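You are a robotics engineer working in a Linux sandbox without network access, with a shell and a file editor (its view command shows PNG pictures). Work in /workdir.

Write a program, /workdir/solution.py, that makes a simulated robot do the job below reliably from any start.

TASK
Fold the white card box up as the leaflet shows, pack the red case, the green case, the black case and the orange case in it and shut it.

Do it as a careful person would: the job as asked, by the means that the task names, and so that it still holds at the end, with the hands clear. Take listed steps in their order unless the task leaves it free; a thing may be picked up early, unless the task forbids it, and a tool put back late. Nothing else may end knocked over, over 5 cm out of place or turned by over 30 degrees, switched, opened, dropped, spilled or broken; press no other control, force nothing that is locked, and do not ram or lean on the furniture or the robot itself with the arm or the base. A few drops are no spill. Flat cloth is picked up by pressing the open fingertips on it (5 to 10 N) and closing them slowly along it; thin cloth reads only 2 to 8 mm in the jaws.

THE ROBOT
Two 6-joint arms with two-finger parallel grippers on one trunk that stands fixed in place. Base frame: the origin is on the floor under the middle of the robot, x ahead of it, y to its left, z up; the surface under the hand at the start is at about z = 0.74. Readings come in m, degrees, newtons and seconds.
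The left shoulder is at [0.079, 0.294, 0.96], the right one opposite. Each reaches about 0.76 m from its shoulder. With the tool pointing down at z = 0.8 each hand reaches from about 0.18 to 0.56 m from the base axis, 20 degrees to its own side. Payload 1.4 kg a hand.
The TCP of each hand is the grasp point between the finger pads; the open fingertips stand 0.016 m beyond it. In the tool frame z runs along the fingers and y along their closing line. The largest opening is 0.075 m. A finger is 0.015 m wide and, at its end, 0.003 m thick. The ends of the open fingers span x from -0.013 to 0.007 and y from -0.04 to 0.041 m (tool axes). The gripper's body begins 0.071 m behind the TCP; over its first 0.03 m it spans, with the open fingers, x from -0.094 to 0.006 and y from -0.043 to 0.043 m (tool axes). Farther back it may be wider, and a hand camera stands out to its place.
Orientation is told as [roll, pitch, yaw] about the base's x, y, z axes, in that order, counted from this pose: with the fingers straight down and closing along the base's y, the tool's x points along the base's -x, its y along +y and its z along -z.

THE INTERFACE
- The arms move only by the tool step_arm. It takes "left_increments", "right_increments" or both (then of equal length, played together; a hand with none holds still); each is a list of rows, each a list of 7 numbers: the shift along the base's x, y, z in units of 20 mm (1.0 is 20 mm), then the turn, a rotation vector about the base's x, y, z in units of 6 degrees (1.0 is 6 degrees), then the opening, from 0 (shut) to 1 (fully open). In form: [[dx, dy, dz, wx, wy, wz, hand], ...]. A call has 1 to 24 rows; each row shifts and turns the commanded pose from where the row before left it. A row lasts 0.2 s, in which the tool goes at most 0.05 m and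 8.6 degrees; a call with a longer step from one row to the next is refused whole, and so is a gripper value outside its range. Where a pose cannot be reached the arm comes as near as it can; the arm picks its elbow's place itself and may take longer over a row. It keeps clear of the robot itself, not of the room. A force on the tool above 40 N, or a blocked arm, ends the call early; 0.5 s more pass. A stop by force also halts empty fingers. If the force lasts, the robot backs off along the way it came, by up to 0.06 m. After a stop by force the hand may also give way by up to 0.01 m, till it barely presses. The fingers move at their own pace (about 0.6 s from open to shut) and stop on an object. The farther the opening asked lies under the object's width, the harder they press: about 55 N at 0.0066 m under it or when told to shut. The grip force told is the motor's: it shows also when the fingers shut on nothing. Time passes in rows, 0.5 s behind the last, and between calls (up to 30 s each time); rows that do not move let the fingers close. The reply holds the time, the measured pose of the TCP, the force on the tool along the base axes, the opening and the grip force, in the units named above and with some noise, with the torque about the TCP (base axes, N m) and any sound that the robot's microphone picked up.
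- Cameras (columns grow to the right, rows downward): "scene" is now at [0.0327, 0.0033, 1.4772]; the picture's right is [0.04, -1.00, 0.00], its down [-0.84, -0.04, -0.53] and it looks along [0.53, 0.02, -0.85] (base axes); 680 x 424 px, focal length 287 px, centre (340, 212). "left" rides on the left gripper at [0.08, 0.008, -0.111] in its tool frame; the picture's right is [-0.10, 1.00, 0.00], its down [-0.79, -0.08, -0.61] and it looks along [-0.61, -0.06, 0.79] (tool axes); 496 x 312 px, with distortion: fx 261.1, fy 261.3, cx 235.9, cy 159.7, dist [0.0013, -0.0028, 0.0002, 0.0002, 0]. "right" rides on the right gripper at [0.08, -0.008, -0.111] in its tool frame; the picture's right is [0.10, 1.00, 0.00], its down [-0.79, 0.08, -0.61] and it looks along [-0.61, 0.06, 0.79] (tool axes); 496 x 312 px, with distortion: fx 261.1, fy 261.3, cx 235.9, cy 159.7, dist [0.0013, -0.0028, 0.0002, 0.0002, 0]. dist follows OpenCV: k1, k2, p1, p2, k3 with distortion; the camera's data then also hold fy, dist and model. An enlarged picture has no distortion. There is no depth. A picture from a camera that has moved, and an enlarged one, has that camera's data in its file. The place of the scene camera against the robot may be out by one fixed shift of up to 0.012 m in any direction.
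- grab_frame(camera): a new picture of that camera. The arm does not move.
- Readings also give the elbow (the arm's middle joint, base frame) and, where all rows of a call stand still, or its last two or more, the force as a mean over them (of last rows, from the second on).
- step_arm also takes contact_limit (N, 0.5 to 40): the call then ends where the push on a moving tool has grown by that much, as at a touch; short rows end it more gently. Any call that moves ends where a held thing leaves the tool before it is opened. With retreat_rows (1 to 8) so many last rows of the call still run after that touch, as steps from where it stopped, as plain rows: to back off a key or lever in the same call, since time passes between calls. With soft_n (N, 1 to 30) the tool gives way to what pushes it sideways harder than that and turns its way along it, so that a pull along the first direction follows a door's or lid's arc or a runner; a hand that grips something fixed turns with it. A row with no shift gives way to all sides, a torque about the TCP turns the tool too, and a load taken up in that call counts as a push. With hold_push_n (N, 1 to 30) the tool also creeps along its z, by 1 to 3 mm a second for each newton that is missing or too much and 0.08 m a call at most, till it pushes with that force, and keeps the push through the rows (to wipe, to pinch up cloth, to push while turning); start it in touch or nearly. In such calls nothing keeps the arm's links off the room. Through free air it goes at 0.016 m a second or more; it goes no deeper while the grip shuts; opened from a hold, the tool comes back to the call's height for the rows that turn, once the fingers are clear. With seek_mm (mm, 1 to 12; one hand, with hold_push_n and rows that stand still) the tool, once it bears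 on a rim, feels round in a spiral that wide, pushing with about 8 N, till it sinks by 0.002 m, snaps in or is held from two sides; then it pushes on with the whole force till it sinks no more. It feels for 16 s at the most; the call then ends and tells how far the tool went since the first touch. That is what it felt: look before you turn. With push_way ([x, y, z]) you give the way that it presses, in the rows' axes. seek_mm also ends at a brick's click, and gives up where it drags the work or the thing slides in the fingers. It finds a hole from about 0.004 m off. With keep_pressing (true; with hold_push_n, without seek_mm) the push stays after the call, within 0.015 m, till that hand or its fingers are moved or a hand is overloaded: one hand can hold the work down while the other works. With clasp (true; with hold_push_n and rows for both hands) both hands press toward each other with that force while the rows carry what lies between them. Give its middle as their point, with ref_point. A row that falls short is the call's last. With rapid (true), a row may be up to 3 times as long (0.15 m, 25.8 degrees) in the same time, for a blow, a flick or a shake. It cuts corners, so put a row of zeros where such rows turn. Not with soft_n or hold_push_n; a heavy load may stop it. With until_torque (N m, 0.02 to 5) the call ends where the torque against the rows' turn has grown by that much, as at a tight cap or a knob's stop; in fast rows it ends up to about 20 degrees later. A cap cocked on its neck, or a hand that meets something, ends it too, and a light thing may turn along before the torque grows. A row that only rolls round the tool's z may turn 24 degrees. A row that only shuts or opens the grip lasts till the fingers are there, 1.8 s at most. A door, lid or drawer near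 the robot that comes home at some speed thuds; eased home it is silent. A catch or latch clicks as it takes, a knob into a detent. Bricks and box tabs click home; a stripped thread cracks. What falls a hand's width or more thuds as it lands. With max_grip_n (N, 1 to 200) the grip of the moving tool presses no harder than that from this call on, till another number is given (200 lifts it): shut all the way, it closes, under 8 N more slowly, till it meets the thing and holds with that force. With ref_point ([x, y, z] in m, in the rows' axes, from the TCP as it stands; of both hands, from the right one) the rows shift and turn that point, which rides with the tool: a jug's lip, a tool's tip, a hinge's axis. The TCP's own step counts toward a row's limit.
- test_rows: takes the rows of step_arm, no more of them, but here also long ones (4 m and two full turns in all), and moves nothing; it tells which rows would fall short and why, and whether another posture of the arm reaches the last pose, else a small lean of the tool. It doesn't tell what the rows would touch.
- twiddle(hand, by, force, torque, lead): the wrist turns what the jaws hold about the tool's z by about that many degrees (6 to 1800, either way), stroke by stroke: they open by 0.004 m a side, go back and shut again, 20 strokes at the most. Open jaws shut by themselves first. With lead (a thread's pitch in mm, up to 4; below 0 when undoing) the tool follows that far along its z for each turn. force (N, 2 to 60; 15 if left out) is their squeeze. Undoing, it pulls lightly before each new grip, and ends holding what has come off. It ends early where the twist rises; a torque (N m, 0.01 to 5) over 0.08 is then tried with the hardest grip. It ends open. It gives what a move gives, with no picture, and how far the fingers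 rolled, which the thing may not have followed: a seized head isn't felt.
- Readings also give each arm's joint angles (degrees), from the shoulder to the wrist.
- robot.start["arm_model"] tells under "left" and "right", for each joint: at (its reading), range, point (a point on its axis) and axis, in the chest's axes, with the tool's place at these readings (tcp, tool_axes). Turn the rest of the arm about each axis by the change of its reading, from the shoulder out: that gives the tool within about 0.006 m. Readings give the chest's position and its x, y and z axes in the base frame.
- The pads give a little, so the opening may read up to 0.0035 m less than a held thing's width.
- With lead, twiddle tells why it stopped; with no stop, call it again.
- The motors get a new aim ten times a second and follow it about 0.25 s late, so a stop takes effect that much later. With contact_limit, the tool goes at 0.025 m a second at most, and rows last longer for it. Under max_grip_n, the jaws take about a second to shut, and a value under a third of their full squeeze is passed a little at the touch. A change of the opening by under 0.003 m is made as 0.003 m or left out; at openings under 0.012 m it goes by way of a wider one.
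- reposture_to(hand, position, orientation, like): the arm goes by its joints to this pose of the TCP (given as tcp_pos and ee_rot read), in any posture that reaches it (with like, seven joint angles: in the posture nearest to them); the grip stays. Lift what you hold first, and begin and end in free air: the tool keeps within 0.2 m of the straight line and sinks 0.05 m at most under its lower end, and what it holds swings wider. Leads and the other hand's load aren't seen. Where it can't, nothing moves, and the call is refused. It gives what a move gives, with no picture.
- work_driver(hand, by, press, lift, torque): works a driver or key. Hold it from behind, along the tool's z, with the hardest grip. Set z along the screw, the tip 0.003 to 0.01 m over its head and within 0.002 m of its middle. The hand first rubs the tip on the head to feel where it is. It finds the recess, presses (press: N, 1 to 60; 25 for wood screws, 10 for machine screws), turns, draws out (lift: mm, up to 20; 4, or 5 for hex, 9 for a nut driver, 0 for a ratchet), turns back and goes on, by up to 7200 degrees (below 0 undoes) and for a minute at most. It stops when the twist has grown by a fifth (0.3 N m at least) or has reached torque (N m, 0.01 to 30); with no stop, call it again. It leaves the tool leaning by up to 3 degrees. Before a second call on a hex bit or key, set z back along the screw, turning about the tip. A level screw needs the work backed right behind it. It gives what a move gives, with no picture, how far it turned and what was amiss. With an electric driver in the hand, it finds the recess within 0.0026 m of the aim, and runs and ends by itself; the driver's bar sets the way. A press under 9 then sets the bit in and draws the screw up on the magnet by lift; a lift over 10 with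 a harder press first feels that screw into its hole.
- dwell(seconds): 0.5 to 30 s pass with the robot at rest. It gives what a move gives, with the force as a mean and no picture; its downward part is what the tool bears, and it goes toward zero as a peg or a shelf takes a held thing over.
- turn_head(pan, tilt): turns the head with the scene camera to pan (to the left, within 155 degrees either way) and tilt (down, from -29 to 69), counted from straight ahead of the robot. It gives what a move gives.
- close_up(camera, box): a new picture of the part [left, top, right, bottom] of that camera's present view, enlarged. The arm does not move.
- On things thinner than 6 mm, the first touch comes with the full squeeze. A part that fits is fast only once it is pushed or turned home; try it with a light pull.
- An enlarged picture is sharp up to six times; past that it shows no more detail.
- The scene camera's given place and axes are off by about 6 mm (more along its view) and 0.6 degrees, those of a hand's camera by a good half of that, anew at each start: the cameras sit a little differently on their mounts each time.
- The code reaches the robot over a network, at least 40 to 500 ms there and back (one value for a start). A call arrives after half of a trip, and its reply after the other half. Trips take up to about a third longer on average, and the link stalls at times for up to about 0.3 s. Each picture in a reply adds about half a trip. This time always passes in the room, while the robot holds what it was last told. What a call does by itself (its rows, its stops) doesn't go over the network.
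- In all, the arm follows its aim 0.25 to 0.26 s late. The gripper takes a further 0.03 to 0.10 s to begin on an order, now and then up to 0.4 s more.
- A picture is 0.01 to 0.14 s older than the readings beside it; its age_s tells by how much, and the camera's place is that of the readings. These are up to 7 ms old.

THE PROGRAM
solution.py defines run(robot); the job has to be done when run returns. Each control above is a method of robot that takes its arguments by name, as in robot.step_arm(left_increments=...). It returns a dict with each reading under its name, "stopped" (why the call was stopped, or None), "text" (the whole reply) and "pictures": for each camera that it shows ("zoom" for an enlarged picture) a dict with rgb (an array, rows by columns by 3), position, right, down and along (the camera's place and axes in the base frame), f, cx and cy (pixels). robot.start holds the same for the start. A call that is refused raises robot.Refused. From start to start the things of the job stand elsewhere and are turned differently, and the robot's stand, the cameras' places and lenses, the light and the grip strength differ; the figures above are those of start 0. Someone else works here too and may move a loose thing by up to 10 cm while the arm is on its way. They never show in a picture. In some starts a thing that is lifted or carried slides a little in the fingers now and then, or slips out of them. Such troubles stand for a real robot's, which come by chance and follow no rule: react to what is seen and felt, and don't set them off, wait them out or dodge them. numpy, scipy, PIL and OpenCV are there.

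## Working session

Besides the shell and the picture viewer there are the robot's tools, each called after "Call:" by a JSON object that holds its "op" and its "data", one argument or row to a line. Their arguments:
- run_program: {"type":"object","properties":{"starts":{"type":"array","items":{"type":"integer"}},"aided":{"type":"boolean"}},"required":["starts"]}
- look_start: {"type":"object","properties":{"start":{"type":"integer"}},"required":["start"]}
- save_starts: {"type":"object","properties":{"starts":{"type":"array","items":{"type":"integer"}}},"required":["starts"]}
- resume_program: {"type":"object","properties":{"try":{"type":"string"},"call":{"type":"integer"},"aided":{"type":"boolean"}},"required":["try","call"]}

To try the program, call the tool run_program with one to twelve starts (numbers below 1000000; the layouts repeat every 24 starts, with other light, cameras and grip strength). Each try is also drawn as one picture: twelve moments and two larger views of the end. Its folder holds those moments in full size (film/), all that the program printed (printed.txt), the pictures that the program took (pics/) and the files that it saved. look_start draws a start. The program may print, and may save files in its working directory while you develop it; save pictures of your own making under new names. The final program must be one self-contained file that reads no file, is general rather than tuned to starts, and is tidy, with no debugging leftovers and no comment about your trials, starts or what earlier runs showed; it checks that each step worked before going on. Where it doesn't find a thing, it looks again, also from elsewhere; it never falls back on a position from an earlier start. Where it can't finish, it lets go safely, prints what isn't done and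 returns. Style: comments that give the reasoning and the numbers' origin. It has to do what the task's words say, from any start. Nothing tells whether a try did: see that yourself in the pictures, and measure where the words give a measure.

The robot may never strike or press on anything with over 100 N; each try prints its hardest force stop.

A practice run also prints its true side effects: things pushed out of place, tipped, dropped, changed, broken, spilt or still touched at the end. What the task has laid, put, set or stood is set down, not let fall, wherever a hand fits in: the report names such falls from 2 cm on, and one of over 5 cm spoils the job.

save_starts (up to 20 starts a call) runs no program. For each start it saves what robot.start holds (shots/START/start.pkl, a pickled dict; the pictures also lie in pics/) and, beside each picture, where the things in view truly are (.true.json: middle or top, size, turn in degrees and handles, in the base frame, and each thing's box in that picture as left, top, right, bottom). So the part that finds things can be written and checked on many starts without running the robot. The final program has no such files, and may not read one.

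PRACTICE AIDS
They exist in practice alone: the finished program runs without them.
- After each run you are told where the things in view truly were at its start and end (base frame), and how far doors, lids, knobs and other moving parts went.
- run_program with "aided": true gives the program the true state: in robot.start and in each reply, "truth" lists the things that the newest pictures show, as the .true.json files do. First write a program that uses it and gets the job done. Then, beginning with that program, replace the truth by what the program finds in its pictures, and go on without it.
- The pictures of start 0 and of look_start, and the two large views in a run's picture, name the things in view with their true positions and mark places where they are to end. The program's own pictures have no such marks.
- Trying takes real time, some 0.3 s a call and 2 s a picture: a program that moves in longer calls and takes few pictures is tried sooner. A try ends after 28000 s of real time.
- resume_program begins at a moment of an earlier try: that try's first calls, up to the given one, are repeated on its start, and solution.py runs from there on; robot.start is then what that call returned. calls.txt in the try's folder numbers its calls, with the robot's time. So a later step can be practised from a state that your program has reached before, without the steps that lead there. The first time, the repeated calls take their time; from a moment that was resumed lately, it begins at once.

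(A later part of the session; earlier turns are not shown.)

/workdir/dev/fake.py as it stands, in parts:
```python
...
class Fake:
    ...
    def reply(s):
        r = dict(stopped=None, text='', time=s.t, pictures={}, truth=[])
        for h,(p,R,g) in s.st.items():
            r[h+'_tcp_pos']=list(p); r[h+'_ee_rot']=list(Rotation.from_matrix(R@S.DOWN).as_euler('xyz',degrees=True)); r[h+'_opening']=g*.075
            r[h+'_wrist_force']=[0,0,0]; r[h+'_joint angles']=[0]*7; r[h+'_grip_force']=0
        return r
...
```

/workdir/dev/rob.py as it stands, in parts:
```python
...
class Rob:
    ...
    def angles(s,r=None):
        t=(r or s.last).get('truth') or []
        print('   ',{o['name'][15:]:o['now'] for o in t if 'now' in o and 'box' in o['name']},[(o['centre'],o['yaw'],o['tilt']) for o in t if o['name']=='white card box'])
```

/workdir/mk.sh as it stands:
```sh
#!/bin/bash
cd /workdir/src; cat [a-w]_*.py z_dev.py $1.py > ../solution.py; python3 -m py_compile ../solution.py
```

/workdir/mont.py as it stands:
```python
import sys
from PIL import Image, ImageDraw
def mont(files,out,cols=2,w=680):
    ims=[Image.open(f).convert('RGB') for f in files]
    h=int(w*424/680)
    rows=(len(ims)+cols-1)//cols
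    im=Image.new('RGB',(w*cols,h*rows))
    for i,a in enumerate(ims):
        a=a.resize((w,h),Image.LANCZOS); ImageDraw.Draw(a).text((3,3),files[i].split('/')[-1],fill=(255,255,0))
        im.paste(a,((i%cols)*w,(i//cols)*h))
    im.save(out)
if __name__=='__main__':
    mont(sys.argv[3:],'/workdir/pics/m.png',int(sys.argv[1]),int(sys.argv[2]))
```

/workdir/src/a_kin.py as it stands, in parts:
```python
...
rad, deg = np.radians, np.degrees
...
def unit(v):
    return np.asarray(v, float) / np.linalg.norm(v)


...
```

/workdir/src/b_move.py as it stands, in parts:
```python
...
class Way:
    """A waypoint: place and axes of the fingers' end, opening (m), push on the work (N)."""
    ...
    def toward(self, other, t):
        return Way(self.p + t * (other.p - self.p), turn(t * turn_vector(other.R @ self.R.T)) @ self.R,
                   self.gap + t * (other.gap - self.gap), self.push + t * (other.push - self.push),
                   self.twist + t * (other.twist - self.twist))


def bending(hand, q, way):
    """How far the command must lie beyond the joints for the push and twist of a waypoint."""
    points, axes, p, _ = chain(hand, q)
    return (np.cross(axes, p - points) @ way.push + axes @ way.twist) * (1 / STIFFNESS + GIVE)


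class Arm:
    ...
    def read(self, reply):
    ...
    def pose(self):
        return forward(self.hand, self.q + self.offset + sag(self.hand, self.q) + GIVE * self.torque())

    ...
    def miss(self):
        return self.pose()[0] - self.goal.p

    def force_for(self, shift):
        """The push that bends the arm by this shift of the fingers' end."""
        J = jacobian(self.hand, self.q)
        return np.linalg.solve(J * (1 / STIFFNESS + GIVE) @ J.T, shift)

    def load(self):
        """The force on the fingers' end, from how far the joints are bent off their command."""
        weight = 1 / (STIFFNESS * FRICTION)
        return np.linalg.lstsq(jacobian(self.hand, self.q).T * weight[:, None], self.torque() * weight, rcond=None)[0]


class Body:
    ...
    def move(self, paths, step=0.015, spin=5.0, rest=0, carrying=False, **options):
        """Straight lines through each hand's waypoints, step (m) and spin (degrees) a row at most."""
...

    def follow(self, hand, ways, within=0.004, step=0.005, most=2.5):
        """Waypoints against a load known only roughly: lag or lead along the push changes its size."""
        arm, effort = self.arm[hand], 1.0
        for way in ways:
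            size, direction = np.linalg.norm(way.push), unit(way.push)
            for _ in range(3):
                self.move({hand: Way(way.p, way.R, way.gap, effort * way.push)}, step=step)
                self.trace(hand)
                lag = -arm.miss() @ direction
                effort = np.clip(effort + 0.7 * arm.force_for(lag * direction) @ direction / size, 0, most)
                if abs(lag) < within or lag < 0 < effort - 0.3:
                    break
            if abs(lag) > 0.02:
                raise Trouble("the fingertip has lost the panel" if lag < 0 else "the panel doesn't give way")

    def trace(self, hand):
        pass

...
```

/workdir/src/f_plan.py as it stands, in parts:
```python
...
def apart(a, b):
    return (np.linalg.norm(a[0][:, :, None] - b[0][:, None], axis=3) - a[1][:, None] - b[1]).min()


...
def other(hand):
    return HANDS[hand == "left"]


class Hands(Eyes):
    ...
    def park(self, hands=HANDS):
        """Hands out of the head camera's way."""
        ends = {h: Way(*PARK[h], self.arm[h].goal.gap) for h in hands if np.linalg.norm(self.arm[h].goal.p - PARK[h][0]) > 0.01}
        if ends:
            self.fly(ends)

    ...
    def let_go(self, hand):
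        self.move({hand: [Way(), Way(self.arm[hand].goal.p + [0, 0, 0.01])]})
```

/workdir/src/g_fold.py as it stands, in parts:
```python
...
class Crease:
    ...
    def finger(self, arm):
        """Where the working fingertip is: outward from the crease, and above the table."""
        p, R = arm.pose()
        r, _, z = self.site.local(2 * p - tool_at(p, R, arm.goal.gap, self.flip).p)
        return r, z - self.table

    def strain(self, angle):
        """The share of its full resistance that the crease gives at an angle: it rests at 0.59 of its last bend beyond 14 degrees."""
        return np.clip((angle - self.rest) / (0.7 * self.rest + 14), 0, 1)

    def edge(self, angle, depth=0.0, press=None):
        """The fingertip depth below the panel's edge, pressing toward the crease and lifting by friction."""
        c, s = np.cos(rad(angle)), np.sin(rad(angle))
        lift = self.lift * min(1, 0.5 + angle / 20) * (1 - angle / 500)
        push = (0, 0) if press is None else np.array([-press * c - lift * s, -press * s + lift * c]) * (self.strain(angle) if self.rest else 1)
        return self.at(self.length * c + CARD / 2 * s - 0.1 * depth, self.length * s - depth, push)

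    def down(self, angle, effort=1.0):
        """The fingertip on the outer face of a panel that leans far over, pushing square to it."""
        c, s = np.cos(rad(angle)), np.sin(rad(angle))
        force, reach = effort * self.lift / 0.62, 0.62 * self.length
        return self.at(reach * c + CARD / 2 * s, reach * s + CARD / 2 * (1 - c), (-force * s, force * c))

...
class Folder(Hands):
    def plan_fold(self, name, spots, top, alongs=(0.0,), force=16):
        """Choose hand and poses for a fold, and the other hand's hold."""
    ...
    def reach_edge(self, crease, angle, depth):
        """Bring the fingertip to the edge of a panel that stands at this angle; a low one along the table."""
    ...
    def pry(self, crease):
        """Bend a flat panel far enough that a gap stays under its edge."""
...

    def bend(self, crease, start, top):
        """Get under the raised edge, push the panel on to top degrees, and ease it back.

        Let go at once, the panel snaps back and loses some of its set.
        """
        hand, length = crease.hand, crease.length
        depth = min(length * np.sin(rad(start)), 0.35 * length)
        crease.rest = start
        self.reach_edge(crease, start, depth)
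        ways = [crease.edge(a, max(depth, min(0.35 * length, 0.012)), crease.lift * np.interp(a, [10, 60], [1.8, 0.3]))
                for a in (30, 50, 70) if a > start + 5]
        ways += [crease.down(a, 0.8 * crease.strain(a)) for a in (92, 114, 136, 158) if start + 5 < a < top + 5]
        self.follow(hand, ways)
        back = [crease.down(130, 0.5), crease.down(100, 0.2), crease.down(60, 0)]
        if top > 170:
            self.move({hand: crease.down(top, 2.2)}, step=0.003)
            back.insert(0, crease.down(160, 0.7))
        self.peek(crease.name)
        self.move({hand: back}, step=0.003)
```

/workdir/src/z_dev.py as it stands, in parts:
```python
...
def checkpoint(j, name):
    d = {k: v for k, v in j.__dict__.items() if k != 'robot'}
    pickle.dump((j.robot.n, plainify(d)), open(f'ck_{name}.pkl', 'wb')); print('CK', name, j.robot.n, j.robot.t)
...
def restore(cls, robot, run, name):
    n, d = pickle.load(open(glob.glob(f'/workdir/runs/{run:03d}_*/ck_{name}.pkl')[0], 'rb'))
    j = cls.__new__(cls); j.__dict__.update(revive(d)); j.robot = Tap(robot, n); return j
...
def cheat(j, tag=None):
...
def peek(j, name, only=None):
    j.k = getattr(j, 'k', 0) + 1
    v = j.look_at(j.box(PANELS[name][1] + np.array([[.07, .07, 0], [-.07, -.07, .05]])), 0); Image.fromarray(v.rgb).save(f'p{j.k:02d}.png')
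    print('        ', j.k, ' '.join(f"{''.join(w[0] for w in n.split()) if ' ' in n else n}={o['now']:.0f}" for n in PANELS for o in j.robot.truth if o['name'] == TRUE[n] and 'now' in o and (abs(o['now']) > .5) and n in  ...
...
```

View /workdir/pics/leaf.png

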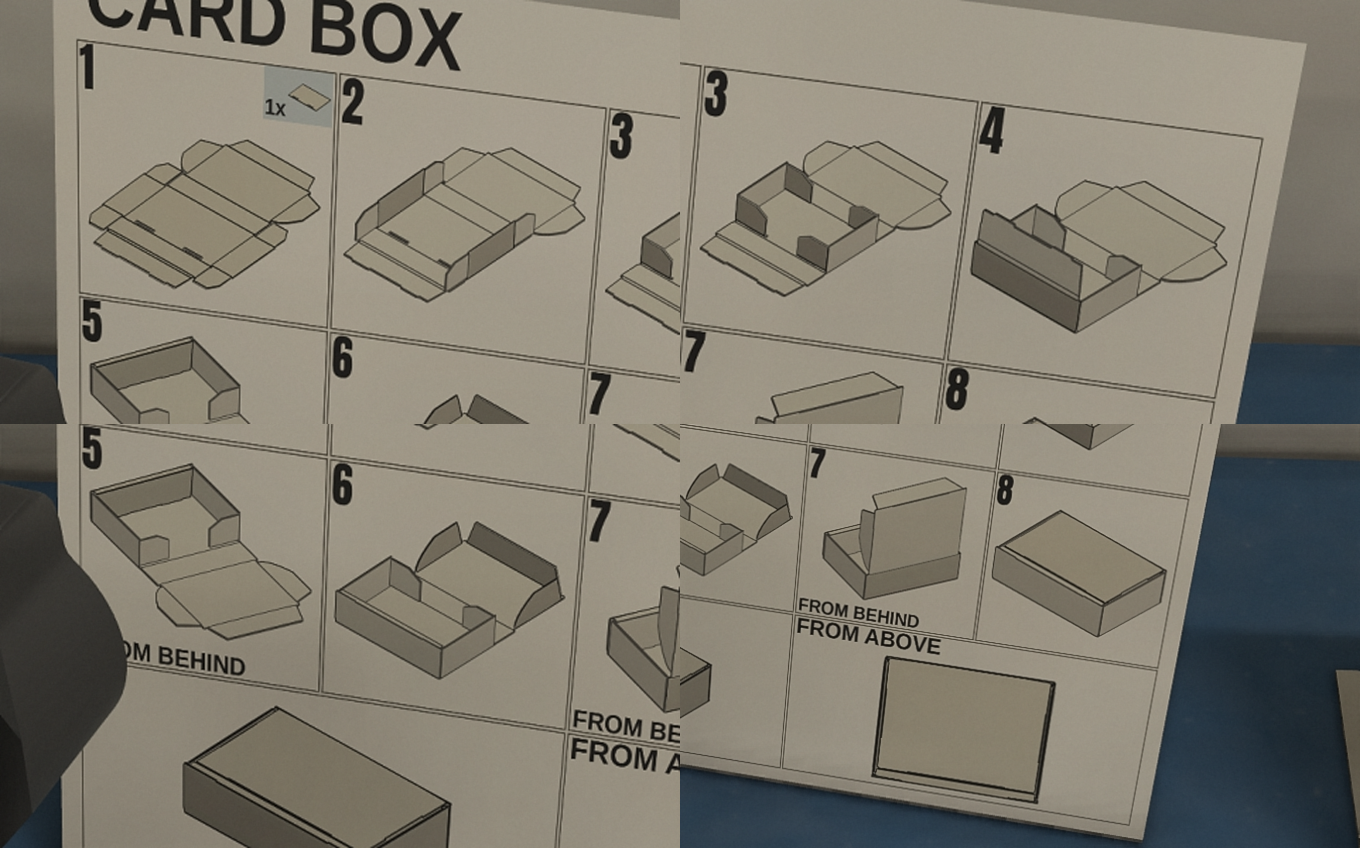

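```bash
cd /workdir && cat runs/067_start11/printed.txt | tail -n 70; cat runs/071_start11/printed.txt | grep CK; python3 - <<'E'
import json
t=json.load(open('shots/11/pics/'+sorted(__import__('os').listdir('shots/11/pics'))[0].split('_')[0]+'_scene.true.json'))
for o in (t if isinstance(t,list) else t['things']):
    print(json.dumps(o)[:420])
E
```

```text
0.0402 1 12 0 [-0.05  0.05  0.05] [ 0.52  0.   -0.85]
    r [-47.  58.  46.] miss [-1.  5. -3.] push [  0.   0. -24.] load [ 1.4 -0.1 24. ] 0.4
    l [216.  -6.   8.] miss [ 0.  0. -3.] push [0. 0. 0.] load [ 0.2 -0.1 -1. ] 2.5
    l [203.  -4.  39.] miss [-5.  2.  2.] push [-3.7  0.   0.3] load [ 2.9  0.1 -0. ] 0.0
         1 lid=5 flap=96 lbe=91 lw=92 rw=96
    l [119.  -8.  63.] miss [-5. -2.  4.] push [-2.2  0.   0. ] load [ 1.5 -0.2  1.1] 0.0
         2 bw=51 lid=13 flap=96 lw=92 rw=96
    l [ 63.  -7. 124.] miss [-3. -1.  0.] push [-2.4  0.  -0. ] load [ 1.6 -0.2 -0.3] 0.0
         3 bw=83 lid=9 flap=96 lw=92 rw=96
    l [ 2. -6. 94.] miss [ 0.  0. -1.] push [-1.4  0.  -1.9] load [2.7 0.6 4.2] 0.0
         4 bw=91 lid=49 flap=96 lw=92 rbe=93 rw=96
CK half 578 1171.3
    l [ 2. -6. 93.] miss [ 1.  0. -1.] push [-1.4  0.  -1.9] load [2.8 0.6 4.1] 0.0
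         5 bw=91 lid=49 flap=96 lw=92 rbe=93 rw=96
    l [-8. -6. 78.] miss [0. 0. 0.] push [-1.   0.  -2.2] load [1.3 0.1 3.1] 0.0
         6 bw=91 lid=63 flap=96 lw=92 rbe=93 rw=96
    r [-46.  50.  62.] miss [1. 0. 0.] push [ 1.5 -0.   0. ] load [-1.3  0.1  0.2] 0.7
         7 bw=91 lid=63 flap=121 lw=92 rbe=93 rw=96
    l [-13.  -6.  63.] miss [ 1. -0.  0.] push [-1.   0.  -3.4] load [1.5 0.1 4.2] 0.0
    r [-53.  52.  51.] miss [-2.  2. -3.] push [ 1.2 -0.   0. ] load [-1.6  0.2 -0.1] 0.7
         8 bw=91 lid=75 flap=119 lw=92 rbe=93 rw=96
         9 bw=91 lid=76 flap=98 lw=92 rbe=93 rw=96
    l [-13.  -5.  49.] miss [ 2.  1. -4.] push [-1.   0.  -3.4] load [ 1.2 -0.   3.2] 0.0
         10 bw=91 lid=87 flap=96 lw=92 rbe=93 rw=96
    l [-12.  -3.  41.] miss [ 4.  3. -7.] push [-1.   0.  -5.4] load [ 0.9 -0.1  3.9] 0.0
         11 bw=91 lid=93 flap=97 lw=92 rbe=93 rw=96
    l [-12.  -3.  41.] miss [ 4.  3. -7.] push [ -1.    0.  -10.4] load [ 0.7 -0.1  8.8] 0.0
         12 bw=91 lid=93 flap=96 lw=92 rbe=93 rw=96
    l [-12.  -3.  40.] miss [ 4.  3. -8.] push [ -1.    0.  -17.4] load [ 0.5 -0.3 16.4] 0.0
         13 bw=91 lid=93 flap=97 lw=92 rbe=93 rw=96
CK down 597 1191.3
         14 bw=80 lid=63 flap=96 lw=92 rw=96
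> end 1204 (0.3651, 0.0308, 88.3 deg) 0 ls=90 lfe=90 rs=90 rfe=90 rbe=79 fw=90 wt=90 iw=90 lbe=80 flap=96 lw=92 lid=55 rw=95
         15 lid=55 lw=92
CK ears 333 695.3
{"name": "white card box", "centre": [0.408, -0.022, 0.741], "size": [0.173, 0.123, 0.003], "yaw": -95.0, "tilt": 0, "foot_top_z": [0.74, 0.743], "box": [330, 248, 393, 295]}
{"name": "red case", "centre": [0.374, 0.252, 0.749], "size": [0.038, 0.038, 0.018], "yaw": 41.0, "tilt": 0, "foot_top_z": [0.74, 0.758], "box": [260, 261, 278, 280]}
{"name": "white card box inside", "top": [0.41, -0.022, 0.743], "size": [0.146, 0.086], "yaw": -95.0}
{"name": "green case", "centre": [0.328, 0.166, 0.749], "size": [0.038, 0.038, 0.018], "yaw": -9.0, "tilt": 0, "foot_top_z": [0.74, 0.758], "box": [286, 280, 303, 297]}
{"name": "black case", "centre": [0.371, -0.205, 0.749], "size": [0.038, 0.038, 0.018], "yaw": 134.0, "tilt": 0, "foot_top_z": [0.74, 0.758], "box": [417, 277, 437, 296]}
{"name": "orange case", "centre": [0.516, -0.233, 0.749], "size": [0.038, 0.038, 0.018], "yaw": -113.0, "tilt": 0, "foot_top_z": [0.74, 0.758]}
{"name": "white card box left front ear", "centre": [0.332, 0.093, 0.741], "handles": [[0.31, 0.085, 0.741]], "moves": "turns", "axis": [0.08, 1.0, 0.0], "pivot": [0.359, 0.091, 0.741], "now": -0.0, "shut_open": [90.0, 0.0], "box": [313, 281, 329, 302]}
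{"name": "white card box left side", "centre": [0.417, 0.086, 0.741], "moves": "turns", "axis": [1.0, -0.08, 0.0], "pivot": [0.415, 0.064, 0.741], "now": 0.0, "shut_open": [90.0, 0.0], "box": [316, 246, 335, 283]}
{"name": "white card box wall top", "centre": [0.3, -0.013, 0.741], "moves": "turns", "axis": [0.08, 1.0, 0.0], "pivot": [0.304, -0.014, 0.741], "now": -0.0, "shut_open": [90.0, 0.0], "box": [327, 299, 388, 312]}
{"name": "white card box right front ear", "centre": [0.315, -0.123, 0.741], "handles": [[0.294, -0.117, 0.741]], "moves": "turns", "axis": [0.08, 1.0, 0.0], "pivot": [0.342, -0.126, 0.741], "now": -0.0, "shut_open": [90.0, 0.0], "box": [390, 294, 405, 316]}
{"name": "white card box front wall", "centre": [0.325, -0.015, 0.741], "moves": "turns", "axis": [0.08, 1.0, 0.0], "pivot": [0.347, -0.017, 0.741], "now": -0.0, "shut_open": [90.0, 0.0], "box": [326, 284, 391, 310]}
{"name": "white card box inner wall", "centre": [0.276, -0.011, 0.741], "handles": [[0.263, -0.01, 0.741]], "moves": "turns", "axis": [0.08, 1.0, 0.0], "pivot": [0.297, -0.013, 0.741], "now": 0.0, "shut_open": [90.0, 0.0], "box": [325, 301, 388, 328]}
{"name": "white card box right side", "centre": [0.4, -0.13, 0.741], "moves": "turns", "axis": [-1.0, 0.08, 0.0], "pivot": [0.402, -0.108, 0.741], "now": 0.0, "shut_open": [90.0, 0.0], "box": [391, 257, 407, 297]}
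{"name": "white card box left back ear", "centre": [0.499, 0.079, 0.741], "handles": [[0.516, 0.069, 0.741]], "moves": "turns", "axis": [-0.08, -1.0, 0.0], "pivot": [0.475, 0.082, 0.741], "now": 0.0, "shut_open": [90.0, 0.0], "box": [325, 234, 333, 247]}
{"name": "slim brass core", "centre": [0.34, -0.33, 0.751], "size": [0.015, 0.015, 0.023], "yaw": -90.0, "tilt": 0, "foot_top_z": [0.74, 0.763]}
{"name": "white card box back wall", "centre": [0.491, -0.028, 0.741], "moves": "turns", "axis": [-0.08, -1.0, 0.0], "pivot": [0.47, -0.027, 0.741], "now": -0.0, "shut_open": [90.0, 0.0], "box": [341, 236, 394, 256]}
```

```bash
cd /workdir && for r in 046 047 048 068 069; do echo == $r; tail -n 28 runs/${r}_start11/printed.txt | cut -c1-170; done
```

```text
== 046
    r [-49.   1.  24.] miss [ 0.  1. -1.] push [-1.   0.  -6.5] load [1.2 0.1 6. ] 30.2
         1 fw=87 wt=89 iw=49 ls=89 lfe=89 lbe=80 rs=89 rfe=89 rbe=79
    r [-49.   0.   3.] miss [-2.  0.  0.] push [ 0.  0. -4.] load [-0.6 -0.1  5. ] 31.7
         2 fw=88 wt=88 iw=60 ls=89 lfe=89 lbe=80 rs=89 rfe=89 rbe=79
    r [-52.  -2.   3.] miss [ 6. -2. -0.] push [ 0.  0. -2.] load [ 0.8 -0.   2.7] 28.4
         3 fw=88 wt=88 iw=65 ls=89 lfe=89 lbe=80 rs=89 rfe=89 rbe=79
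5.0
    r [-53.  -3.   3.] miss [ 4. -3. -0.] push [ 0.  0. -2.] load [ 0.6 -0.1  2.4] 22.3
         4 fw=88 wt=88 iw=73 ls=89 lfe=90 lbe=80 rs=89 rfe=90 rbe=79
9.5
    r [-54.  -2.   3.] miss [ 4. -2. -0.] push [ 0.  0. -2.] load [ 0.7 -0.1  2.3] 20.9
         5 fw=88 wt=85 iw=78 ls=89 lfe=90 lbe=80 rs=89 rfe=90 rbe=79
10.1
    r [-54.  -2.   3.] miss [ 3. -2. -0.] push [ 0.  0. -2.] load [ 0.6 -0.1  2.4] 20.9
         6 fw=88 wt=85 iw=79 ls=89 lfe=90 lbe=80 rs=89 rfe=90 rbe=79
9.9
    r [-54.  -3.   3.] miss [ 4. -3. -0.] push [0. 0. 0.] load [ 0.7 -0.1  0.5] 20.9
         7 fw=88 wt=84 iw=80 ls=89 lfe=90 lbe=80 rs=89 rfe=90 rbe=79
> end 597 (0.3601, 0.0278, 90.3 deg) 0 ls=70 lfe=74 rs=68 rfe=77 rbe=79 fw=78 wt=66 iw=19 lbe=80 flap=6 lw=5 rw=2
CK wall 297 597.1
== 047
    r [-49.   1.  24.] miss [ 0.  1. -1.] push [-1.   0.  -6.5] load [1.2 0.1 6. ] 30.2
         1 fw=87 wt=89 iw=49 ls=89 lfe=89 lbe=80 rs=89 rfe=89 rbe=79
    r [-49.  -0.   3.] miss [-2. -0.  0.] push [ 0.  0. -4.] load [-0.4 -0.1  4.7] 31.7
         2 fw=88 wt=88 iw=60 ls=89 lfe=89 lbe=80 rs=89 rfe=89 rbe=79
CK shut 285 579.9
    r [-54.  -4.   3.] miss [ 4. -4.  0.] push [ 0.  0. -2.] load [ 0.4 -0.3  2.5] 8.3
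         3 fw=90 wt=71 iw=109 ls=88 lfe=90 lbe=80 rs=88 rfe=90 rbe=79
57.1
    r [-54.  -4.   3.] miss [ 4. -4.  0.] push [ 0.  0. -2.] load [ 0.4 -0.3  2.5] 8.6
         4 fw=90 wt=71 iw=109 ls=88 lfe=90 lbe=80 rs=88 rfe=90 rbe=79
35.0
    r [-54.  -4.   3.] miss [ 4. -4.  0.] push [ 0.  0. -2.] load [ 0.4 -0.3  2.5] 9.0
         5 fw=90 wt=71 iw=109 ls=88 lfe=90 lbe=80 rs=88 rfe=90 rbe=79
8.8
    r [-56.  -5.   3.] miss [ 1. -5.  0.] push [ 0.  0. -2.] load [ 0.1 -0.5  2.1] 14.8
         6 fw=89 wt=70 iw=103 ls=88 lfe=90 lbe=80 rs=88 rfe=90 rbe=79
0.5
    r [-58.  -4.   4.] miss [ 1. -4.  1.] push [0. 0. 0.] load [-0.1 -0.5  0.9] 22.0
         7 fw=88 wt=68 iw=94 ls=88 lfe=89 lbe=80 rs=88 rfe=89 rbe=79
> end 599 (0.3611, 0.0258, 90.3 deg) 0 ls=70 lfe=74 rs=68 rfe=77 rbe=79 fw=78 wt=66 iw=19 lbe=80 flap=6 lw=5 rw=2
CK wall 298 599.2
== 048
0.01834388801695725 (0.055, -30, 36, -20) 0.01792720613301966
    l [-69.  63.  50.] miss [ 1.  2. -0.] push [  0.   0. -10.] load [ 0.6 -0.  11.3] 0.0
         1 fw=90 wt=71 iw=109 ls=88 lfe=90 lbe=80 rs=88 rfe=90 rbe=79
    l [-70.  64.  50.] miss [0. 3. 0.] push [  0.   0. -15.] load [ 0.2  0.  16.3] 0.0
         2 fw=90 wt=72 iw=108 ls=88 lfe=90 lbe=80 rs=88 rfe=90 rbe=79
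    l [-69.  66.  49.] miss [ 1.  5. -1.] push [  0.   0. -20.] load [ 0.4  0.2 21.5] 0.0
         3 fw=90 wt=74 iw=107 ls=88 lfe=90 lbe=80 rs=88 rfe=90 rbe=79
    l [-69.  68.  46.] miss [ 1.  7. -5.] push [  0.   0. -25.] load [-1.8 -0.1 25. ] 0.0 heard: click, click
         4 fw=90 wt=81 iw=100 ls=89 lfe=90 lbe=80 rs=89 rfe=90 rbe=79
    r [-56.  -4.   3.] miss [ 1. -4.  0.] push [0. 0. 0.] load [ 0.1 -0.4  0.5] 30.2
         5 fw=90 wt=82 iw=98 ls=89 lfe=90 lbe=80 rs=89 rfe=90 rbe=79
         6 fw=89 wt=82 iw=97 ls=89 lfe=90 lbe=80 rs=89 rfe=90 rbe=79
> end 617 (0.3611, 0.0338, 90.3 deg) 0 ls=90 lfe=90 rs=90 rfe=90 rbe=79 fw=90 wt=90 iw=90 lbe=80 flap=6 lw=5 rw=2
CK wall 305 616.6
== 068
    l [-13.   2.  35.] miss [  3.   8. -13.] push [ -1.    0.  -30.4] load [-1.9 -1.  27.6] 0.0
         1 bw=91 lid=93 flap=97 lw=92 rbe=93 rw=96
02, 0.01, -0.01]
right_opening: 0.0007
right_grip_force: 0.1
right_joint angles: [22.9, 21.4, 0.0, 133.9, 12.2, 61.5, 91.4]
right_elbow: [0.167, -0.2553, 1.2061]
chest position: [-0.0002, 0.0001, 0.96]
chest axes: [[1.0, 0.0, 0.0001], [0.0, 1.0, 0.0], [-0.0001, 0.0, 1.0]]
head pan, tilt: [5.8, 51.8]
    l [-13.  -4.  45.] miss [ 3.  2. -6.] push [-1.   0.  -2.4] load [1.  0.  1.3] 0.0
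         2 bw=90 lid=90 flap=96 lw=92 rbe=93 rw=96
    l [-12.  -4.  48.] miss [ 3.  1. -6.] push [-1.   0.  -2.4] load [ 0.8 -0.1  1.1] 0.0
         3 bw=90 lid=88 flap=96 lw=92 rbe=93 rw=96
    l [-11.  -5.  54.] miss [ 3.  1. -5.] push [-1.   0.  -2.4] load [ 1.  -0.1  1. ] 0.0
         4 bw=89 lid=84 flap=96 lw=92 rbe=93 rw=96
         5 bw=53 lid=56 flap=96 lw=92 rbe=88 rw=96
         6 lid=56 lw=92
         7 lid=56 lw=92
[{'name': 'white card box', 'centre': [0.361, 0.027, 0.741], 'size': [0.173, 0.123, 0.003], 'yaw': -2.0, 'tilt': 0, 'foot_top_z': [0.74, 0.743]}, {'name': 'white card box
== 069
Traceback (most recent call last):
  File "solution.py", line 1366, in run
    j.hold(other(g.hand), hold)
                 ^^^^^^
AttributeError: 'NoneType' object has no attribute 'hand'
```

```bash
cd /workdir && python3 - <<'E'
import re
p='src/b_move.py'; s=open(p).read()
a=s.index('    def follow(self'); b=s.index('    def trace(self')
s=s[:a]+'''    def follow(self, hand, ways, most=2.2):
        """Creep along close waypoints against a load that is known only roughly.

        Each step starts from where the finger has got to, with the push that it took to get
        there, so the soft arm never winds up far enough to shoot ahead.
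        """
        arm, places = self.arm[hand], np.array([w.p for w in ways])
        ahead = [unit(d) for d in np.gradient(places, axis=0)]
        expected = [max(w.push @ d, 0.1) for w, d in zip(ways, ahead)]
        here, more = 0, 0.0
        for _ in range(3 * len(ways) + 10):
            way = ways[here + 1]
            self.move({hand: Way(way.p, way.R, way.gap, way.push * max(1 + more / expected[here + 1], 0))})
            self.trace(hand)
            distance = np.linalg.norm(places - arm.pose()[0], axis=1)
            here = distance.argmin()
            if here == len(ways) - 1:
                return True
            more = (arm.goal.push + arm.force_for(-arm.miss())) @ ahead[here] - expected[here]
            if distance[here] > 0.014 or more + expected[here] > most * max(expected):
                return False
        return False

'''+s[b:]
s=s.replace('''def bending(hand, q, way):''','''def dense(ways, step):
    """The same path with its waypoints about step (m) apart."""
    far = np.r_[0, np.cumsum([np.linalg.norm(b.p - a.p) for a, b in zip(ways, ways[1:])])]
    at = np.interp(np.linspace(0, far[-1], int(far[-1] / step) + 2), far, np.arange(len(ways)))
    return [ways[min(int(t), len(ways) - 2)].toward(ways[min(int(t), len(ways) - 2) + 1], t - min(int(t), len(ways) - 2)) for t in at]


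def bending(hand, q, way):''')
open(p,'w').write(s)
p='src/g_fold.py'; s=open(p).read()
a=s.index('    def bend(self')
s=s[:a]+'''    def bend(self, crease, start, top):
        """Get under the raised edge, push the panel on to top degrees, and ease it back.

        Let go at once, the panel snaps back and loses some of its set.
        """
        hand, length = crease.hand, crease.length
        depth = min(length * np.sin(rad(start)), 0.4 * length)
        crease.rest = start
        self.reach_edge(crease, start, depth)
        ways = [crease.edge(a, depth, crease.lift * np.interp(a, [10, 60], [1.5, 0.3])) for a in np.arange(start, 60, 8.0)]
        ways += [crease.down(a, crease.strain(a)) for a in np.linspace(max(start, 80), min(top, 160), 9)]
        done = self.follow(hand, dense(ways, 0.004))
        if done and top > 160:
            self.move({hand: crease.down(top, 2.0)}, step=0.003)
            self.trace(hand)
        self.peek(crease.name)
        if done:
            crease.rest = 0.6 * (top - 12)
            self.move({hand: [crease.down(a, 0.8 * crease.strain(a)) for a in np.linspace(top - 10, crease.rest - 20, 6)]}, step=0.003)
        else:
            self.move({hand: Way(*self.arm[hand].pose())}, step=0.003)
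        return done
'''
s=s.replace("force, reach = effort * self.lift / 0.62, 0.62 * self.length","force, reach = effort * self.lift / 0.6, 0.6 * self.length")
open(p,'w').write(s)
E
cat > src/x1.py <<'E'
def run(robot):
    j = restore(Closer, robot, 71, 'ears'); j.k = 0; j.only = ('back wall', 'lid', 'flap', 'left wing', 'right wing')
    cheat(j)
    for name, spots, top in (('right wing', [(.135, 0.03), (.135, 0), (.17, .03)], 176), ('left wing', [(.135, -0.03), (.135, 0), (.17, -.03)], 176), ('flap', [(.13, 0), (.13, .04), (.13, -.04)], 98)):
        if name == 'flap': checkpoint(j, 'wings')
        score, c, hold = j.plan_fold(name, spots, 135, force=22)
        print(name, score, c.hand, c.flip, c.lean)
        j.hold(other(c.hand), hold, c.at(c.length + .012, .010))
        j.pry(c); j.peek(name)
        j.trace = lambda h: print('    ', (np.array(c.finger(j.arm[h])) * 1000).round(), (j.arm[h].goal.push @ c.site.R)[::2].round(1), (j.arm[h].load() @ c.site.R)[::2].round(1))
        print(j.bend(c, 10, top)); j.peek(name); del j.trace
        j.let_go(other(c.hand)); j.angles[name] = 95; j.park(); cheat(j, name)
    checkpoint(j, 'flap')
E
./mk.sh x1 && echo ok
```

```text
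ok
```

Call:
{"op": "resume_program", "data": {
  "try": "071_start11",
  "call": 333,
  "aided": true
}}

```text
start 11: the program ran to its end; ended at 864 s after 105 calls; force stops 0; side effects: none; picture: runs/072_start11/film.png
truly, at the start (base frame, m): white card box middle [0.408, -0.022, 0.741], turned -95.0 degrees; red case middle [0.374, 0.252, 0.749], turned 41.0 degrees; white card box inside top [0.41, -0.022, 0.743], turned -95.0 degrees; green case middle [0.328, 0.166, 0.749], turned -9.0 degrees; black case middle [0.371, -0.205, 0.749], turned 134.0 degrees; orange case middle [0.516, -0.233, 0.749], turned -113.0 degrees; white card box left front ear middle [0.332, 0.093, 0.741], turned to -0.0 degrees (shut 90.0, open 0.0); white card box left side middle [0.417, 0.086, 0.741], turned to 0.0 degrees (shut 90.0, open 0.0); white card box wall top middle [0.3, -0.013, 0.741], turned to -0.0 degrees (shut 90.0, open 0.0); white card box right front ear middle [0.315, -0.123, 0.741], turned to -0.0 degrees (shut 90.0, open 0.0); white card box front wall middle [0.325, -0.015, 0.741], turned to -0.0 degrees (shut 90.0, open 0.0); white card box inner wall middle [0.276, -0.011, 0.741], turned to 0.0 degrees (shut 90.0, open 0.0); white card box right side middle [0.4, -0.13, 0.741], turned to 0.0 degrees (shut 90.0, open 0.0); white card box left back ear middle [0.499, 0.079, 0.741], turned to 0.0 degrees (shut 90.0, open 0.0); slim brass core middle [0.34, -0.33, 0.751], turned -90.0 degrees; white card box back wall middle [0.491, -0.028, 0.741], turned to -0.0 degrees (shut 90.0, open 0.0)
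truly, at the end (base frame, m): white card box middle [0.357, 0.028, 0.742], turned -1.0 degrees; red case middle [0.408, 0.354, 0.749], turned -1.0 degrees; white card box inside top [0.357, 0.029, 0.743], turned -1.0 degrees; green case middle [0.329, 0.357, 0.749], turned -1.0 degrees; black case middle [0.269, -0.268, 0.749], turned -1.0 degrees; orange case middle [0.516, -0.233, 0.749], turned -113.0 degrees; stout brass core middle [0.34, -0.39, 0.751], turned -90.0 degrees; slim brass core middle [0.34, -0.33, 0.751], turned -90.0 degrees; pressure plate middle [0.325, -0.5, 0.744], turned -90.0 degrees; white card box lid flap middle [0.36, 0.256, 0.755], turned to 50.6 degrees (shut 90.0, open 0.0); yellow mould half middle [0.43, -0.36, 0.748], turned -90.0 degrees; white card box left lid wing middle [0.262, 0.193, 0.745], turned to 12.4 degrees (shut 90.0, open 0.0); mould clamp middle [0.46, -0.5, 0.776], turned -90.0 degrees; thumb nut middle [0.34, -0.615, 0.747], turned -90.0 degrees; white card box lid middle [0.359, 0.189, 0.742], turned to 0.1 degrees (shut 90.0, open 0.0); brass sprue bush middle [0.52, -0.36, 0.762], turned -90.0 degrees
truly, parts that move: white card box left front ear turns from 90 (shut) to 0 (open) degrees: -0 at the start, -0 to -0 on the way, -0 at the end; white card box left side turns from 90 (shut) to 0 (open) degrees: 0 at the start, 0 to 89 on the way, 88.6 at the end; white card box wall top turns from 90 (shut) to 0 (open) degrees: -0 at the start, -0 to 81.6 on the way, 81.5 at the end; white card box right front ear turns from 90 (shut) to 0 (open) degrees: -0 at the start, -0 to 89.9 on the way, 89.7 at the end; white card box front wall turns from 90 (shut) to 0 (open) degrees: -0 at the start, -0 to 89.4 on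 the way, 89.4 at the end; white card box inner wall turns from 90 (shut) to 0 (open) degrees: 0 at the start, 0 to 97.4 on the way, 97.4 at the end; white card box right side turns from 90 (shut) to 0 (open) degrees: 0 at the start, 0 to 88.7 on the way, 88.5 at the end; white card box left back ear turns from 90 (shut) to 0 (open) degrees: 0 at the start, 0 to 164.6 on the way, 88.1 at the end
> None 0 (0.3611, 0.0338, 90.3 deg) 0 ls=90 lfe=90 rs=90 rfe=90 rbe=79 fw=90 wt=90 iw=90 lbe=80 flap=6 lw=5 rw=2
right wing 0.02839342969495737 left -1 0
         1 flap=6 lw=5 rw=15
     [31.  2.] [-1.7  0.6] [ 1.6 -0.9]
     [29.  8.] [-4.3  1.2] [ 4.1 -0.8]
     [29. 10.] [-4.4  1. ] [ 4.3 -0.8]
     [26. 13.] [-5.1  1. ] [ 4.9 -0.4]
     [23. 16.] [-5.   0.8] [ 4.8 -0.3]
     [19. 19.] [-4.9  0.8] [ 4.6 -0.3]
     [ 9. 24.] [-5.2  0.9] [4.5 0.1]
     [-3. 25.] [-5.   0.6] [4.4 1.6]
     [-16.  20.] [-4. -2.] [3.3 2.6]
     [-22.  14.] [-1.9 -3.2] [1.6 4.2]
     [-24.  12.] [-1.5 -4. ] [1. 5.]
     [-28.   3.] [ -0.8 -11.6] [ 0.4 12.2]
         2 flap=6 lw=5 rw=172
True
         3 flap=6 lw=5 rw=94
> right wing 754 (0.3611, 0.0338, 90.3 deg) 0 ls=90 lfe=90 rs=90 rfe=90 rbe=79 fw=90 wt=90 iw=90 lbe=80 flap=6 lw=5 rw=95
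left wing 0.0250182979733004 left 1 0
         4 flap=6 lw=12 rw=94
     [32.  5.] [-1.7  0.6] [2.6 3.6]
     [33.  9.] [0. 0.] [1.4 5.8]
     [28. 13.] [0. 0.] [1.  5.2]
     [23. 19.] [0. 0.] [0.4 2.6]
     [17. 25.] [0. 0.] [0.8 4.4]
     [-3. 27.] [-1.5  0.3] [1.5 4.4]
     [-11.  21.] [-0.4 -0.2] [-0.1 -0.2]
     [-16.  16.] [-0.1 -0.1] [-0.3 -0.7]
     [-17.  13.] [0. 0.] [-0.1  0.2]
     [-19.  10.] [0. 0.] [0.3 1.5]
     [-12.   2.] [ -0.8 -11.6] [ 1.6 13.3]
         5 flap=6 lw=12 rw=94
True
         6 flap=6 lw=12 rw=94
> left wing 815 (0.3621, 0.0338, 89.3 deg) 0 ls=90 lfe=90 rs=90 rfe=90 rbe=79 fw=90 wt=90 iw=90 lbe=80 flap=6 lw=12 rw=95
CK wings 406 815.3
flap 0.02644380276370291 left 1 0
         7 flap=13 lw=12 rw=94
     [34.  2.] [-2.5  0.8] [ 2.5 -1.1]
     [32.  7.] [-6.1  1.7] [ 6.3 -0.5]
     [30. 12.] [-7.5  1.7] [7.5 0.2]
     [28. 15.] [-6.8  1.3] [ 6.7 -0.1]
     [27. 17.] [-5.2  0.9] [5.2 0.6]
     [24. 19.] [-4.9  0.8] [4.8 0.2]
     [20. 23.] [-4.7  0.8] [4.6 0.3]
     [17. 24.] [-4.7  0.9] [4.6 0.2]
     [ 7. 25.] [-5.7  1. ] [4.7 0.6]
     [-1. 26.] [-5.2  0.2] [4.7 2. ]
         8 flap=99 lw=12 rw=94
True
         9 flap=55 lw=12 rw=94
> flap 864 (0.3611, 0.0318, 89.3 deg) 0 ls=90 lfe=90 rs=90 rfe=90 rbe=79 fw=90 wt=90 iw=90 lbe=80 flap=51 lw=12 rw=95
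CK flap 438 863.6
```

```bash
cd /workdir && sed -n '372,402p' runs/072_start11/calls.txt | cut -c1-260; python3 mont.py 2 680 runs/072_start11/p04.png runs/072_start11/p05.png runs/072_start11/p02.png runs/072_start11/p08.png
```

```text
372 759.6 s step_arm
373 764.1 s step_arm
374 768.3 s step_arm
375 771.2 s step_arm
376 772.5 s step_arm
377 773.7 s step_arm
378 775.2 s step_arm
379 776.7 s step_arm
380 777.6 s step_arm
381 778.5 s step_arm
382 779.4 s step_arm
383 781.5 s step_arm
384 781.6 s close_up
385 783.0 s step_arm
386 784.2 s step_arm
387 785.1 s step_arm
388 786.0 s step_arm
389 786.9 s step_arm
390 787.8 s step_arm
391 788.6 s step_arm
392 789.5 s step_arm
393 790.5 s step_arm
394 791.4 s step_arm
395 792.2 s step_arm
396 793.1 s step_arm
397 794.5 s step_arm
398 794.7 s close_up
399 799.3 s step_arm
400 799.4 s close_up
401 802.1 s step_arm
402 802.4 s test_rows
```

View /workdir/pics/m.png

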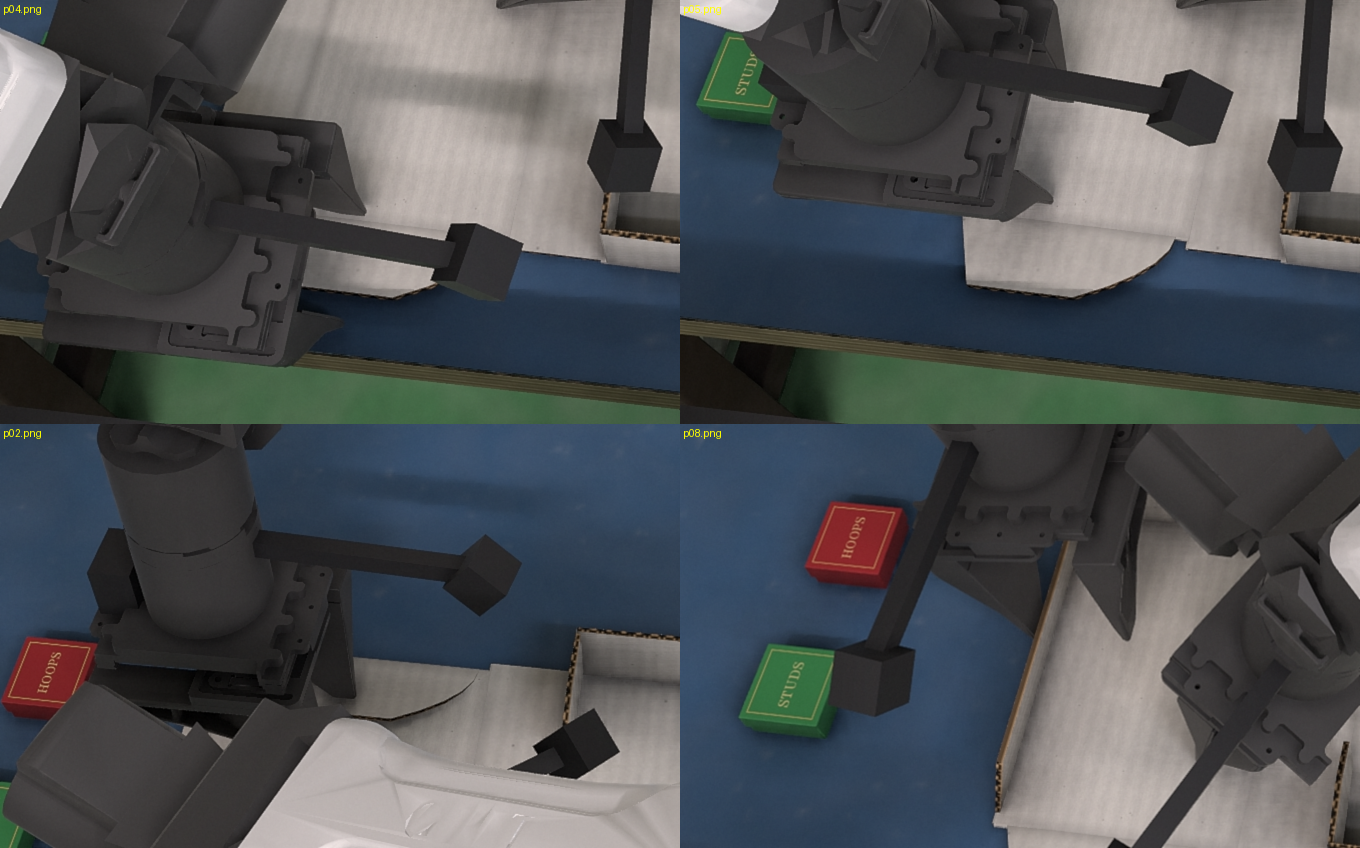

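```bash
cd /workdir && cat > src/x1.py <<'E'
def run(robot):
    j = restore(Closer, robot, 71, 'ears'); j.k = 0; j.only = ('back wall', 'lid', 'flap', 'left wing', 'right wing')
    for name, spots, top in (('left wing', [(.135, -0.03), (.135, 0), (.17, -.03)], 176),):
        score, c, hold = j.plan_fold(name, spots, 135, force=22)
        print(name, score, c.hand, c.flip, c.lean)
        j.hold(other(c.hand), hold, c.at(c.length + .012, .010))
        send = j.send
        def tell_send(rows, **k):
            n = send(rows, **k); a = j.arm[c.hand]
            print('    ', (np.array(c.finger(a)) * 1000).round(), (a.goal.push @ c.site.R)[::2].round(1), (a.load() @ c.site.R)[::2].round(1), deg(a.q).round(), deg(a.q - a.q_command).round(1), a.way.round(), j.reply['text'].split('time')[0][:100].replace('\n', ' '))
            return n
        j.send = tell_send
        print(deg(j.arm[c.hand].droop))
        j.pry(c); j.peek(name)
        print(c.table)
        print(j.bend(c, 10, top)); j.peek(name)
E
./mk.sh x1 && echo ok
```

```text
ok
```

Call:
{"op": "resume_program", "data": {
  "try": "071_start11",
  "call": 333,
  "aided": true
}}

```text
start 11: the program ran to its end; ended at 755 s after 46 calls; force stops 0; side effects: order box lid is still touched; picture: runs/073_start11/film.png
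truly, at the start (base frame, m): white card box middle [0.408, -0.022, 0.741], turned -95.0 degrees; red case middle [0.374, 0.252, 0.749], turned 41.0 degrees; white card box inside top [0.41, -0.022, 0.743], turned -95.0 degrees; green case middle [0.328, 0.166, 0.749], turned -9.0 degrees; black case middle [0.371, -0.205, 0.749], turned 134.0 degrees; orange case middle [0.516, -0.233, 0.749], turned -113.0 degrees; white card box left front ear middle [0.332, 0.093, 0.741], turned to -0.0 degrees (shut 90.0, open 0.0); white card box left side middle [0.417, 0.086, 0.741], turned to 0.0 degrees (shut 90.0, open 0.0); white card box wall top middle [0.3, -0.013, 0.741], turned to -0.0 degrees (shut 90.0, open 0.0); white card box right front ear middle [0.315, -0.123, 0.741], turned to -0.0 degrees (shut 90.0, open 0.0); white card box front wall middle [0.325, -0.015, 0.741], turned to -0.0 degrees (shut 90.0, open 0.0); white card box inner wall middle [0.276, -0.011, 0.741], turned to 0.0 degrees (shut 90.0, open 0.0); white card box right side middle [0.4, -0.13, 0.741], turned to 0.0 degrees (shut 90.0, open 0.0); white card box left back ear middle [0.499, 0.079, 0.741], turned to 0.0 degrees (shut 90.0, open 0.0); slim brass core middle [0.34, -0.33, 0.751], turned -90.0 degrees; white card box back wall middle [0.491, -0.028, 0.741], turned to -0.0 degrees (shut 90.0, open 0.0)
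truly, at the end (base frame, m): white card box middle [0.357, 0.03, 0.742], turned 0.0 degrees; red case middle [0.408, 0.354, 0.749], turned -1.0 degrees; green case middle [0.329, 0.357, 0.749], turned -1.0 degrees; black case middle [0.269, -0.268, 0.749], turned -1.0 degrees; orange case middle [0.516, -0.233, 0.749], turned -113.0 degrees; white card box left lid wing middle [0.278, 0.194, 0.757], turned to 95.0 degrees (shut 90.0, open 0.0); white card box lid middle [0.358, 0.191, 0.741], turned to 0.1 degrees (shut 90.0, open 0.0); white card box back wall middle [0.358, 0.113, 0.741], turned to -0.1 degrees (shut 90.0, open 0.0); white card box right lid wing middle [0.456, 0.193, 0.742], turned to 2.1 degrees (shut 90.0, open 0.0); white card box right back ear middle [0.42, 0.088, 0.764], turned to 89.8 degrees (shut 90.0, open 0.0); white card box lid flap middle [0.359, 0.264, 0.743], turned to 6.3 degrees (shut 90.0, open 0.0); white card box left back ear middle [0.295, 0.089, 0.764], turned to 88.1 degrees (shut 90.0, open 0.0); white card box right side middle [0.444, 0.029, 0.763], turned to 88.5 degrees (shut 90.0, open 0.0); white card box left side middle [0.27, 0.03, 0.763], turned to 88.6 degrees (shut 90.0, open 0.0); white card box wall top middle [0.357, -0.029, 0.785], turned to 81.5 degrees (shut 90.0, open 0.0); card box leaflet middle [0.84, 0.154, 0.873], turned -97.0 degrees
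truly, parts that move: white card box left front ear turns from 90 (shut) to 0 (open) degrees: -0 at the start, -0 to -0 on the way, -0 at the end; white card box left side turns from 90 (shut) to 0 (open) degrees: 0 at the start, 0 to 88.6 on the way, 88.6 at the end; white card box wall top turns from 90 (shut) to 0 (open) degrees: -0 at the start, -0 to 81.5 on the way, 81.5 at the end; white card box right front ear turns from 90 (shut) to 0 (open) degrees: -0 at the start, -0 to -0 on the way, -0 at the end; white card box front wall turns from 90 (shut) to 0 (open) degrees: -0 at the start, -0 to 89.4 on the way, 89.4 at the end; white card box inner wall turns from 90 (shut) to 0 (open) degrees: 0 at the start, 0 to 97.4 on the way, 97.4 at the end; white card box right side turns from 90 (shut) to 0 (open) degrees: 0 at the start, 0 to 88.5 on the way, 88.5 at the end; white card box left back ear turns from 90 (shut) to 0 (open) degrees: 0 at the start, 0 to 88.1 on the way, 88.1 at the end
1.] 
    r [175.  84.  29.] miss [-4.  1. -2.] push [-0.  -6.8  1.1] load [-1.   7.4 -0. ] 46.4
     [22. 19.] [-6.4  1. ] [7.1 0.3] [ 68.  58.  64.  34.  90. -25.] [ 2.6  1.7 -0.3  5.5 -6.1  2.1] [-1. -1. -1.  1. -1. -1.] 
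    r [175.  83.  31.] miss [-3. -0. -1.] push [-0.  -6.4  1. ] load [-1.1  7.1  0.3] 46.4
     [21. 21.] [-5.6  1. ] [6.4 0.1] [ 68.  58.  63.  35.  89. -25.] [ 2.5  1.2 -0.1  5.  -5.4  1.8] [-1. -0. -1.  1. -1. -1.] 
    r [175.  81.  33.] miss [-3.  1. -2.] push [-0.  -5.6  1. ] load [-1.   6.4  0.1] 46.1
     [21. 21.] [-5.2  1. ] [5.9 0.2] [ 68.  58.  63.  35.  89. -25.] [ 2.3  1.1 -0.2  4.8 -5.   1.6] [-1. -0. -1.  1. -1. -1.] 
    r [176.  81.  33.] miss [-3.  1. -2.] push [-0.  -5.2  1. ] load [-1.   5.9  0.2] 46.1
     [21. 21.] [-4.9  0.9] [ 5.5 -0.1] [ 68.  58.  63.  35.  89. -25.] [ 2.2  1.  -0.1  4.4 -4.7  1.5] [-1. -0. -1.  1. -1. -1.] 
    r [176.  81.  33.] miss [-3.  1. -1.] push [-0.  -4.9  0.9] load [-0.8  5.5 -0.1] 46.1
     [16. 24.] [-5.6  1. ] [6.6 0.6] [ 67.  58.  62.  36.  89. -25.] [ 2.3  0.2 -0.2  5.3 -5.7  2. ] [-1.  1. -1.  1. -1. -1.] 
    r [175.  77.  35.] miss [-3.  1.  1.] push [-0.  -5.6  1. ] load [-1.2  6.6  0.6] 46.1
     [-10.  27.] [-6.7  1.2] [ 5.  -0.6] [ 66.  59.  61.  34.  91. -27.] [ 1.4  0.3 -0.3  4.3 -4.7  1.3] [-1.  1. -1.  1. -1. -1.] 
    r [176.  51.  40.] miss [ -3. -21.   6.] push [-0.  -6.7  1.2] load [-0.6  5.  -0.6] 46.1
     [-19.  24.] [-2.8 -2.1] [2.5 3.2] [ 64.  61.  57.  37.  88. -28.] [ 0.9 -1.6 -0.7  1.4 -1.6  1.4] [-1.  1. -1.  1. -1. -1.] 
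    r [177.  42.  36.] miss [-2. -8.  5.] push [-0.  -2.8 -2.1] load [-0.7  2.5  3.2] 45.7
     [-23.  17.] [-2.  -3.3] [2.3 5.1] [ 64.  63.  55.  38.  88. -28.] [ 0.7 -1.7 -1.7  1.  -1.3  0.7] [-1.  1. -1.  0. -1. -1.] 
    r [178.  38.  29.] miss [-1. -6.  4.] push [-0.  -2.  -3.3] load [-0.9  2.3  5.1] 45.7
     [-26.  11.] [-1.4 -3.9] [1.5 5.3] [ 64.  64.  55.  37.  88. -28.] [ 0.5 -1.5 -2.1  0.6 -0.5  0.7] [-1.  1. -1. -1. -1. -1.] 
    r [178.  35.  23.] miss [-0. -7.  1.] push [-0.  -1.4 -3.9] load [-0.8  1.5  5.3] 45.7
     [-27.   3.] [ -0.8 -11.6] [ 0.7 12. ] [ 63.  65.  55.  37.  87. -29.] [ 0.2 -4.3 -3.8 -3.1  0.2  0. ] [-1.  1. -1. -1. -1. -1.] 
    r [179.  34.  15.] miss [ 0. -6. -1.] push [ -0.   -0.8 -11.6] load [-0.2  0.7 12. ] 45.4
         2 flap=6 lw=172 rw=2
     [ 3. 17.] [0. 0.] [-0.2 -0.4] [ 66.  60.  60.  35.  89. -26.] [-0.2  1.4 -1.5  0.8 -0.1 -0.2] [ 1. -1.  1. -1.  1.  1.] 
True
         3 flap=6 lw=95 rw=2
```

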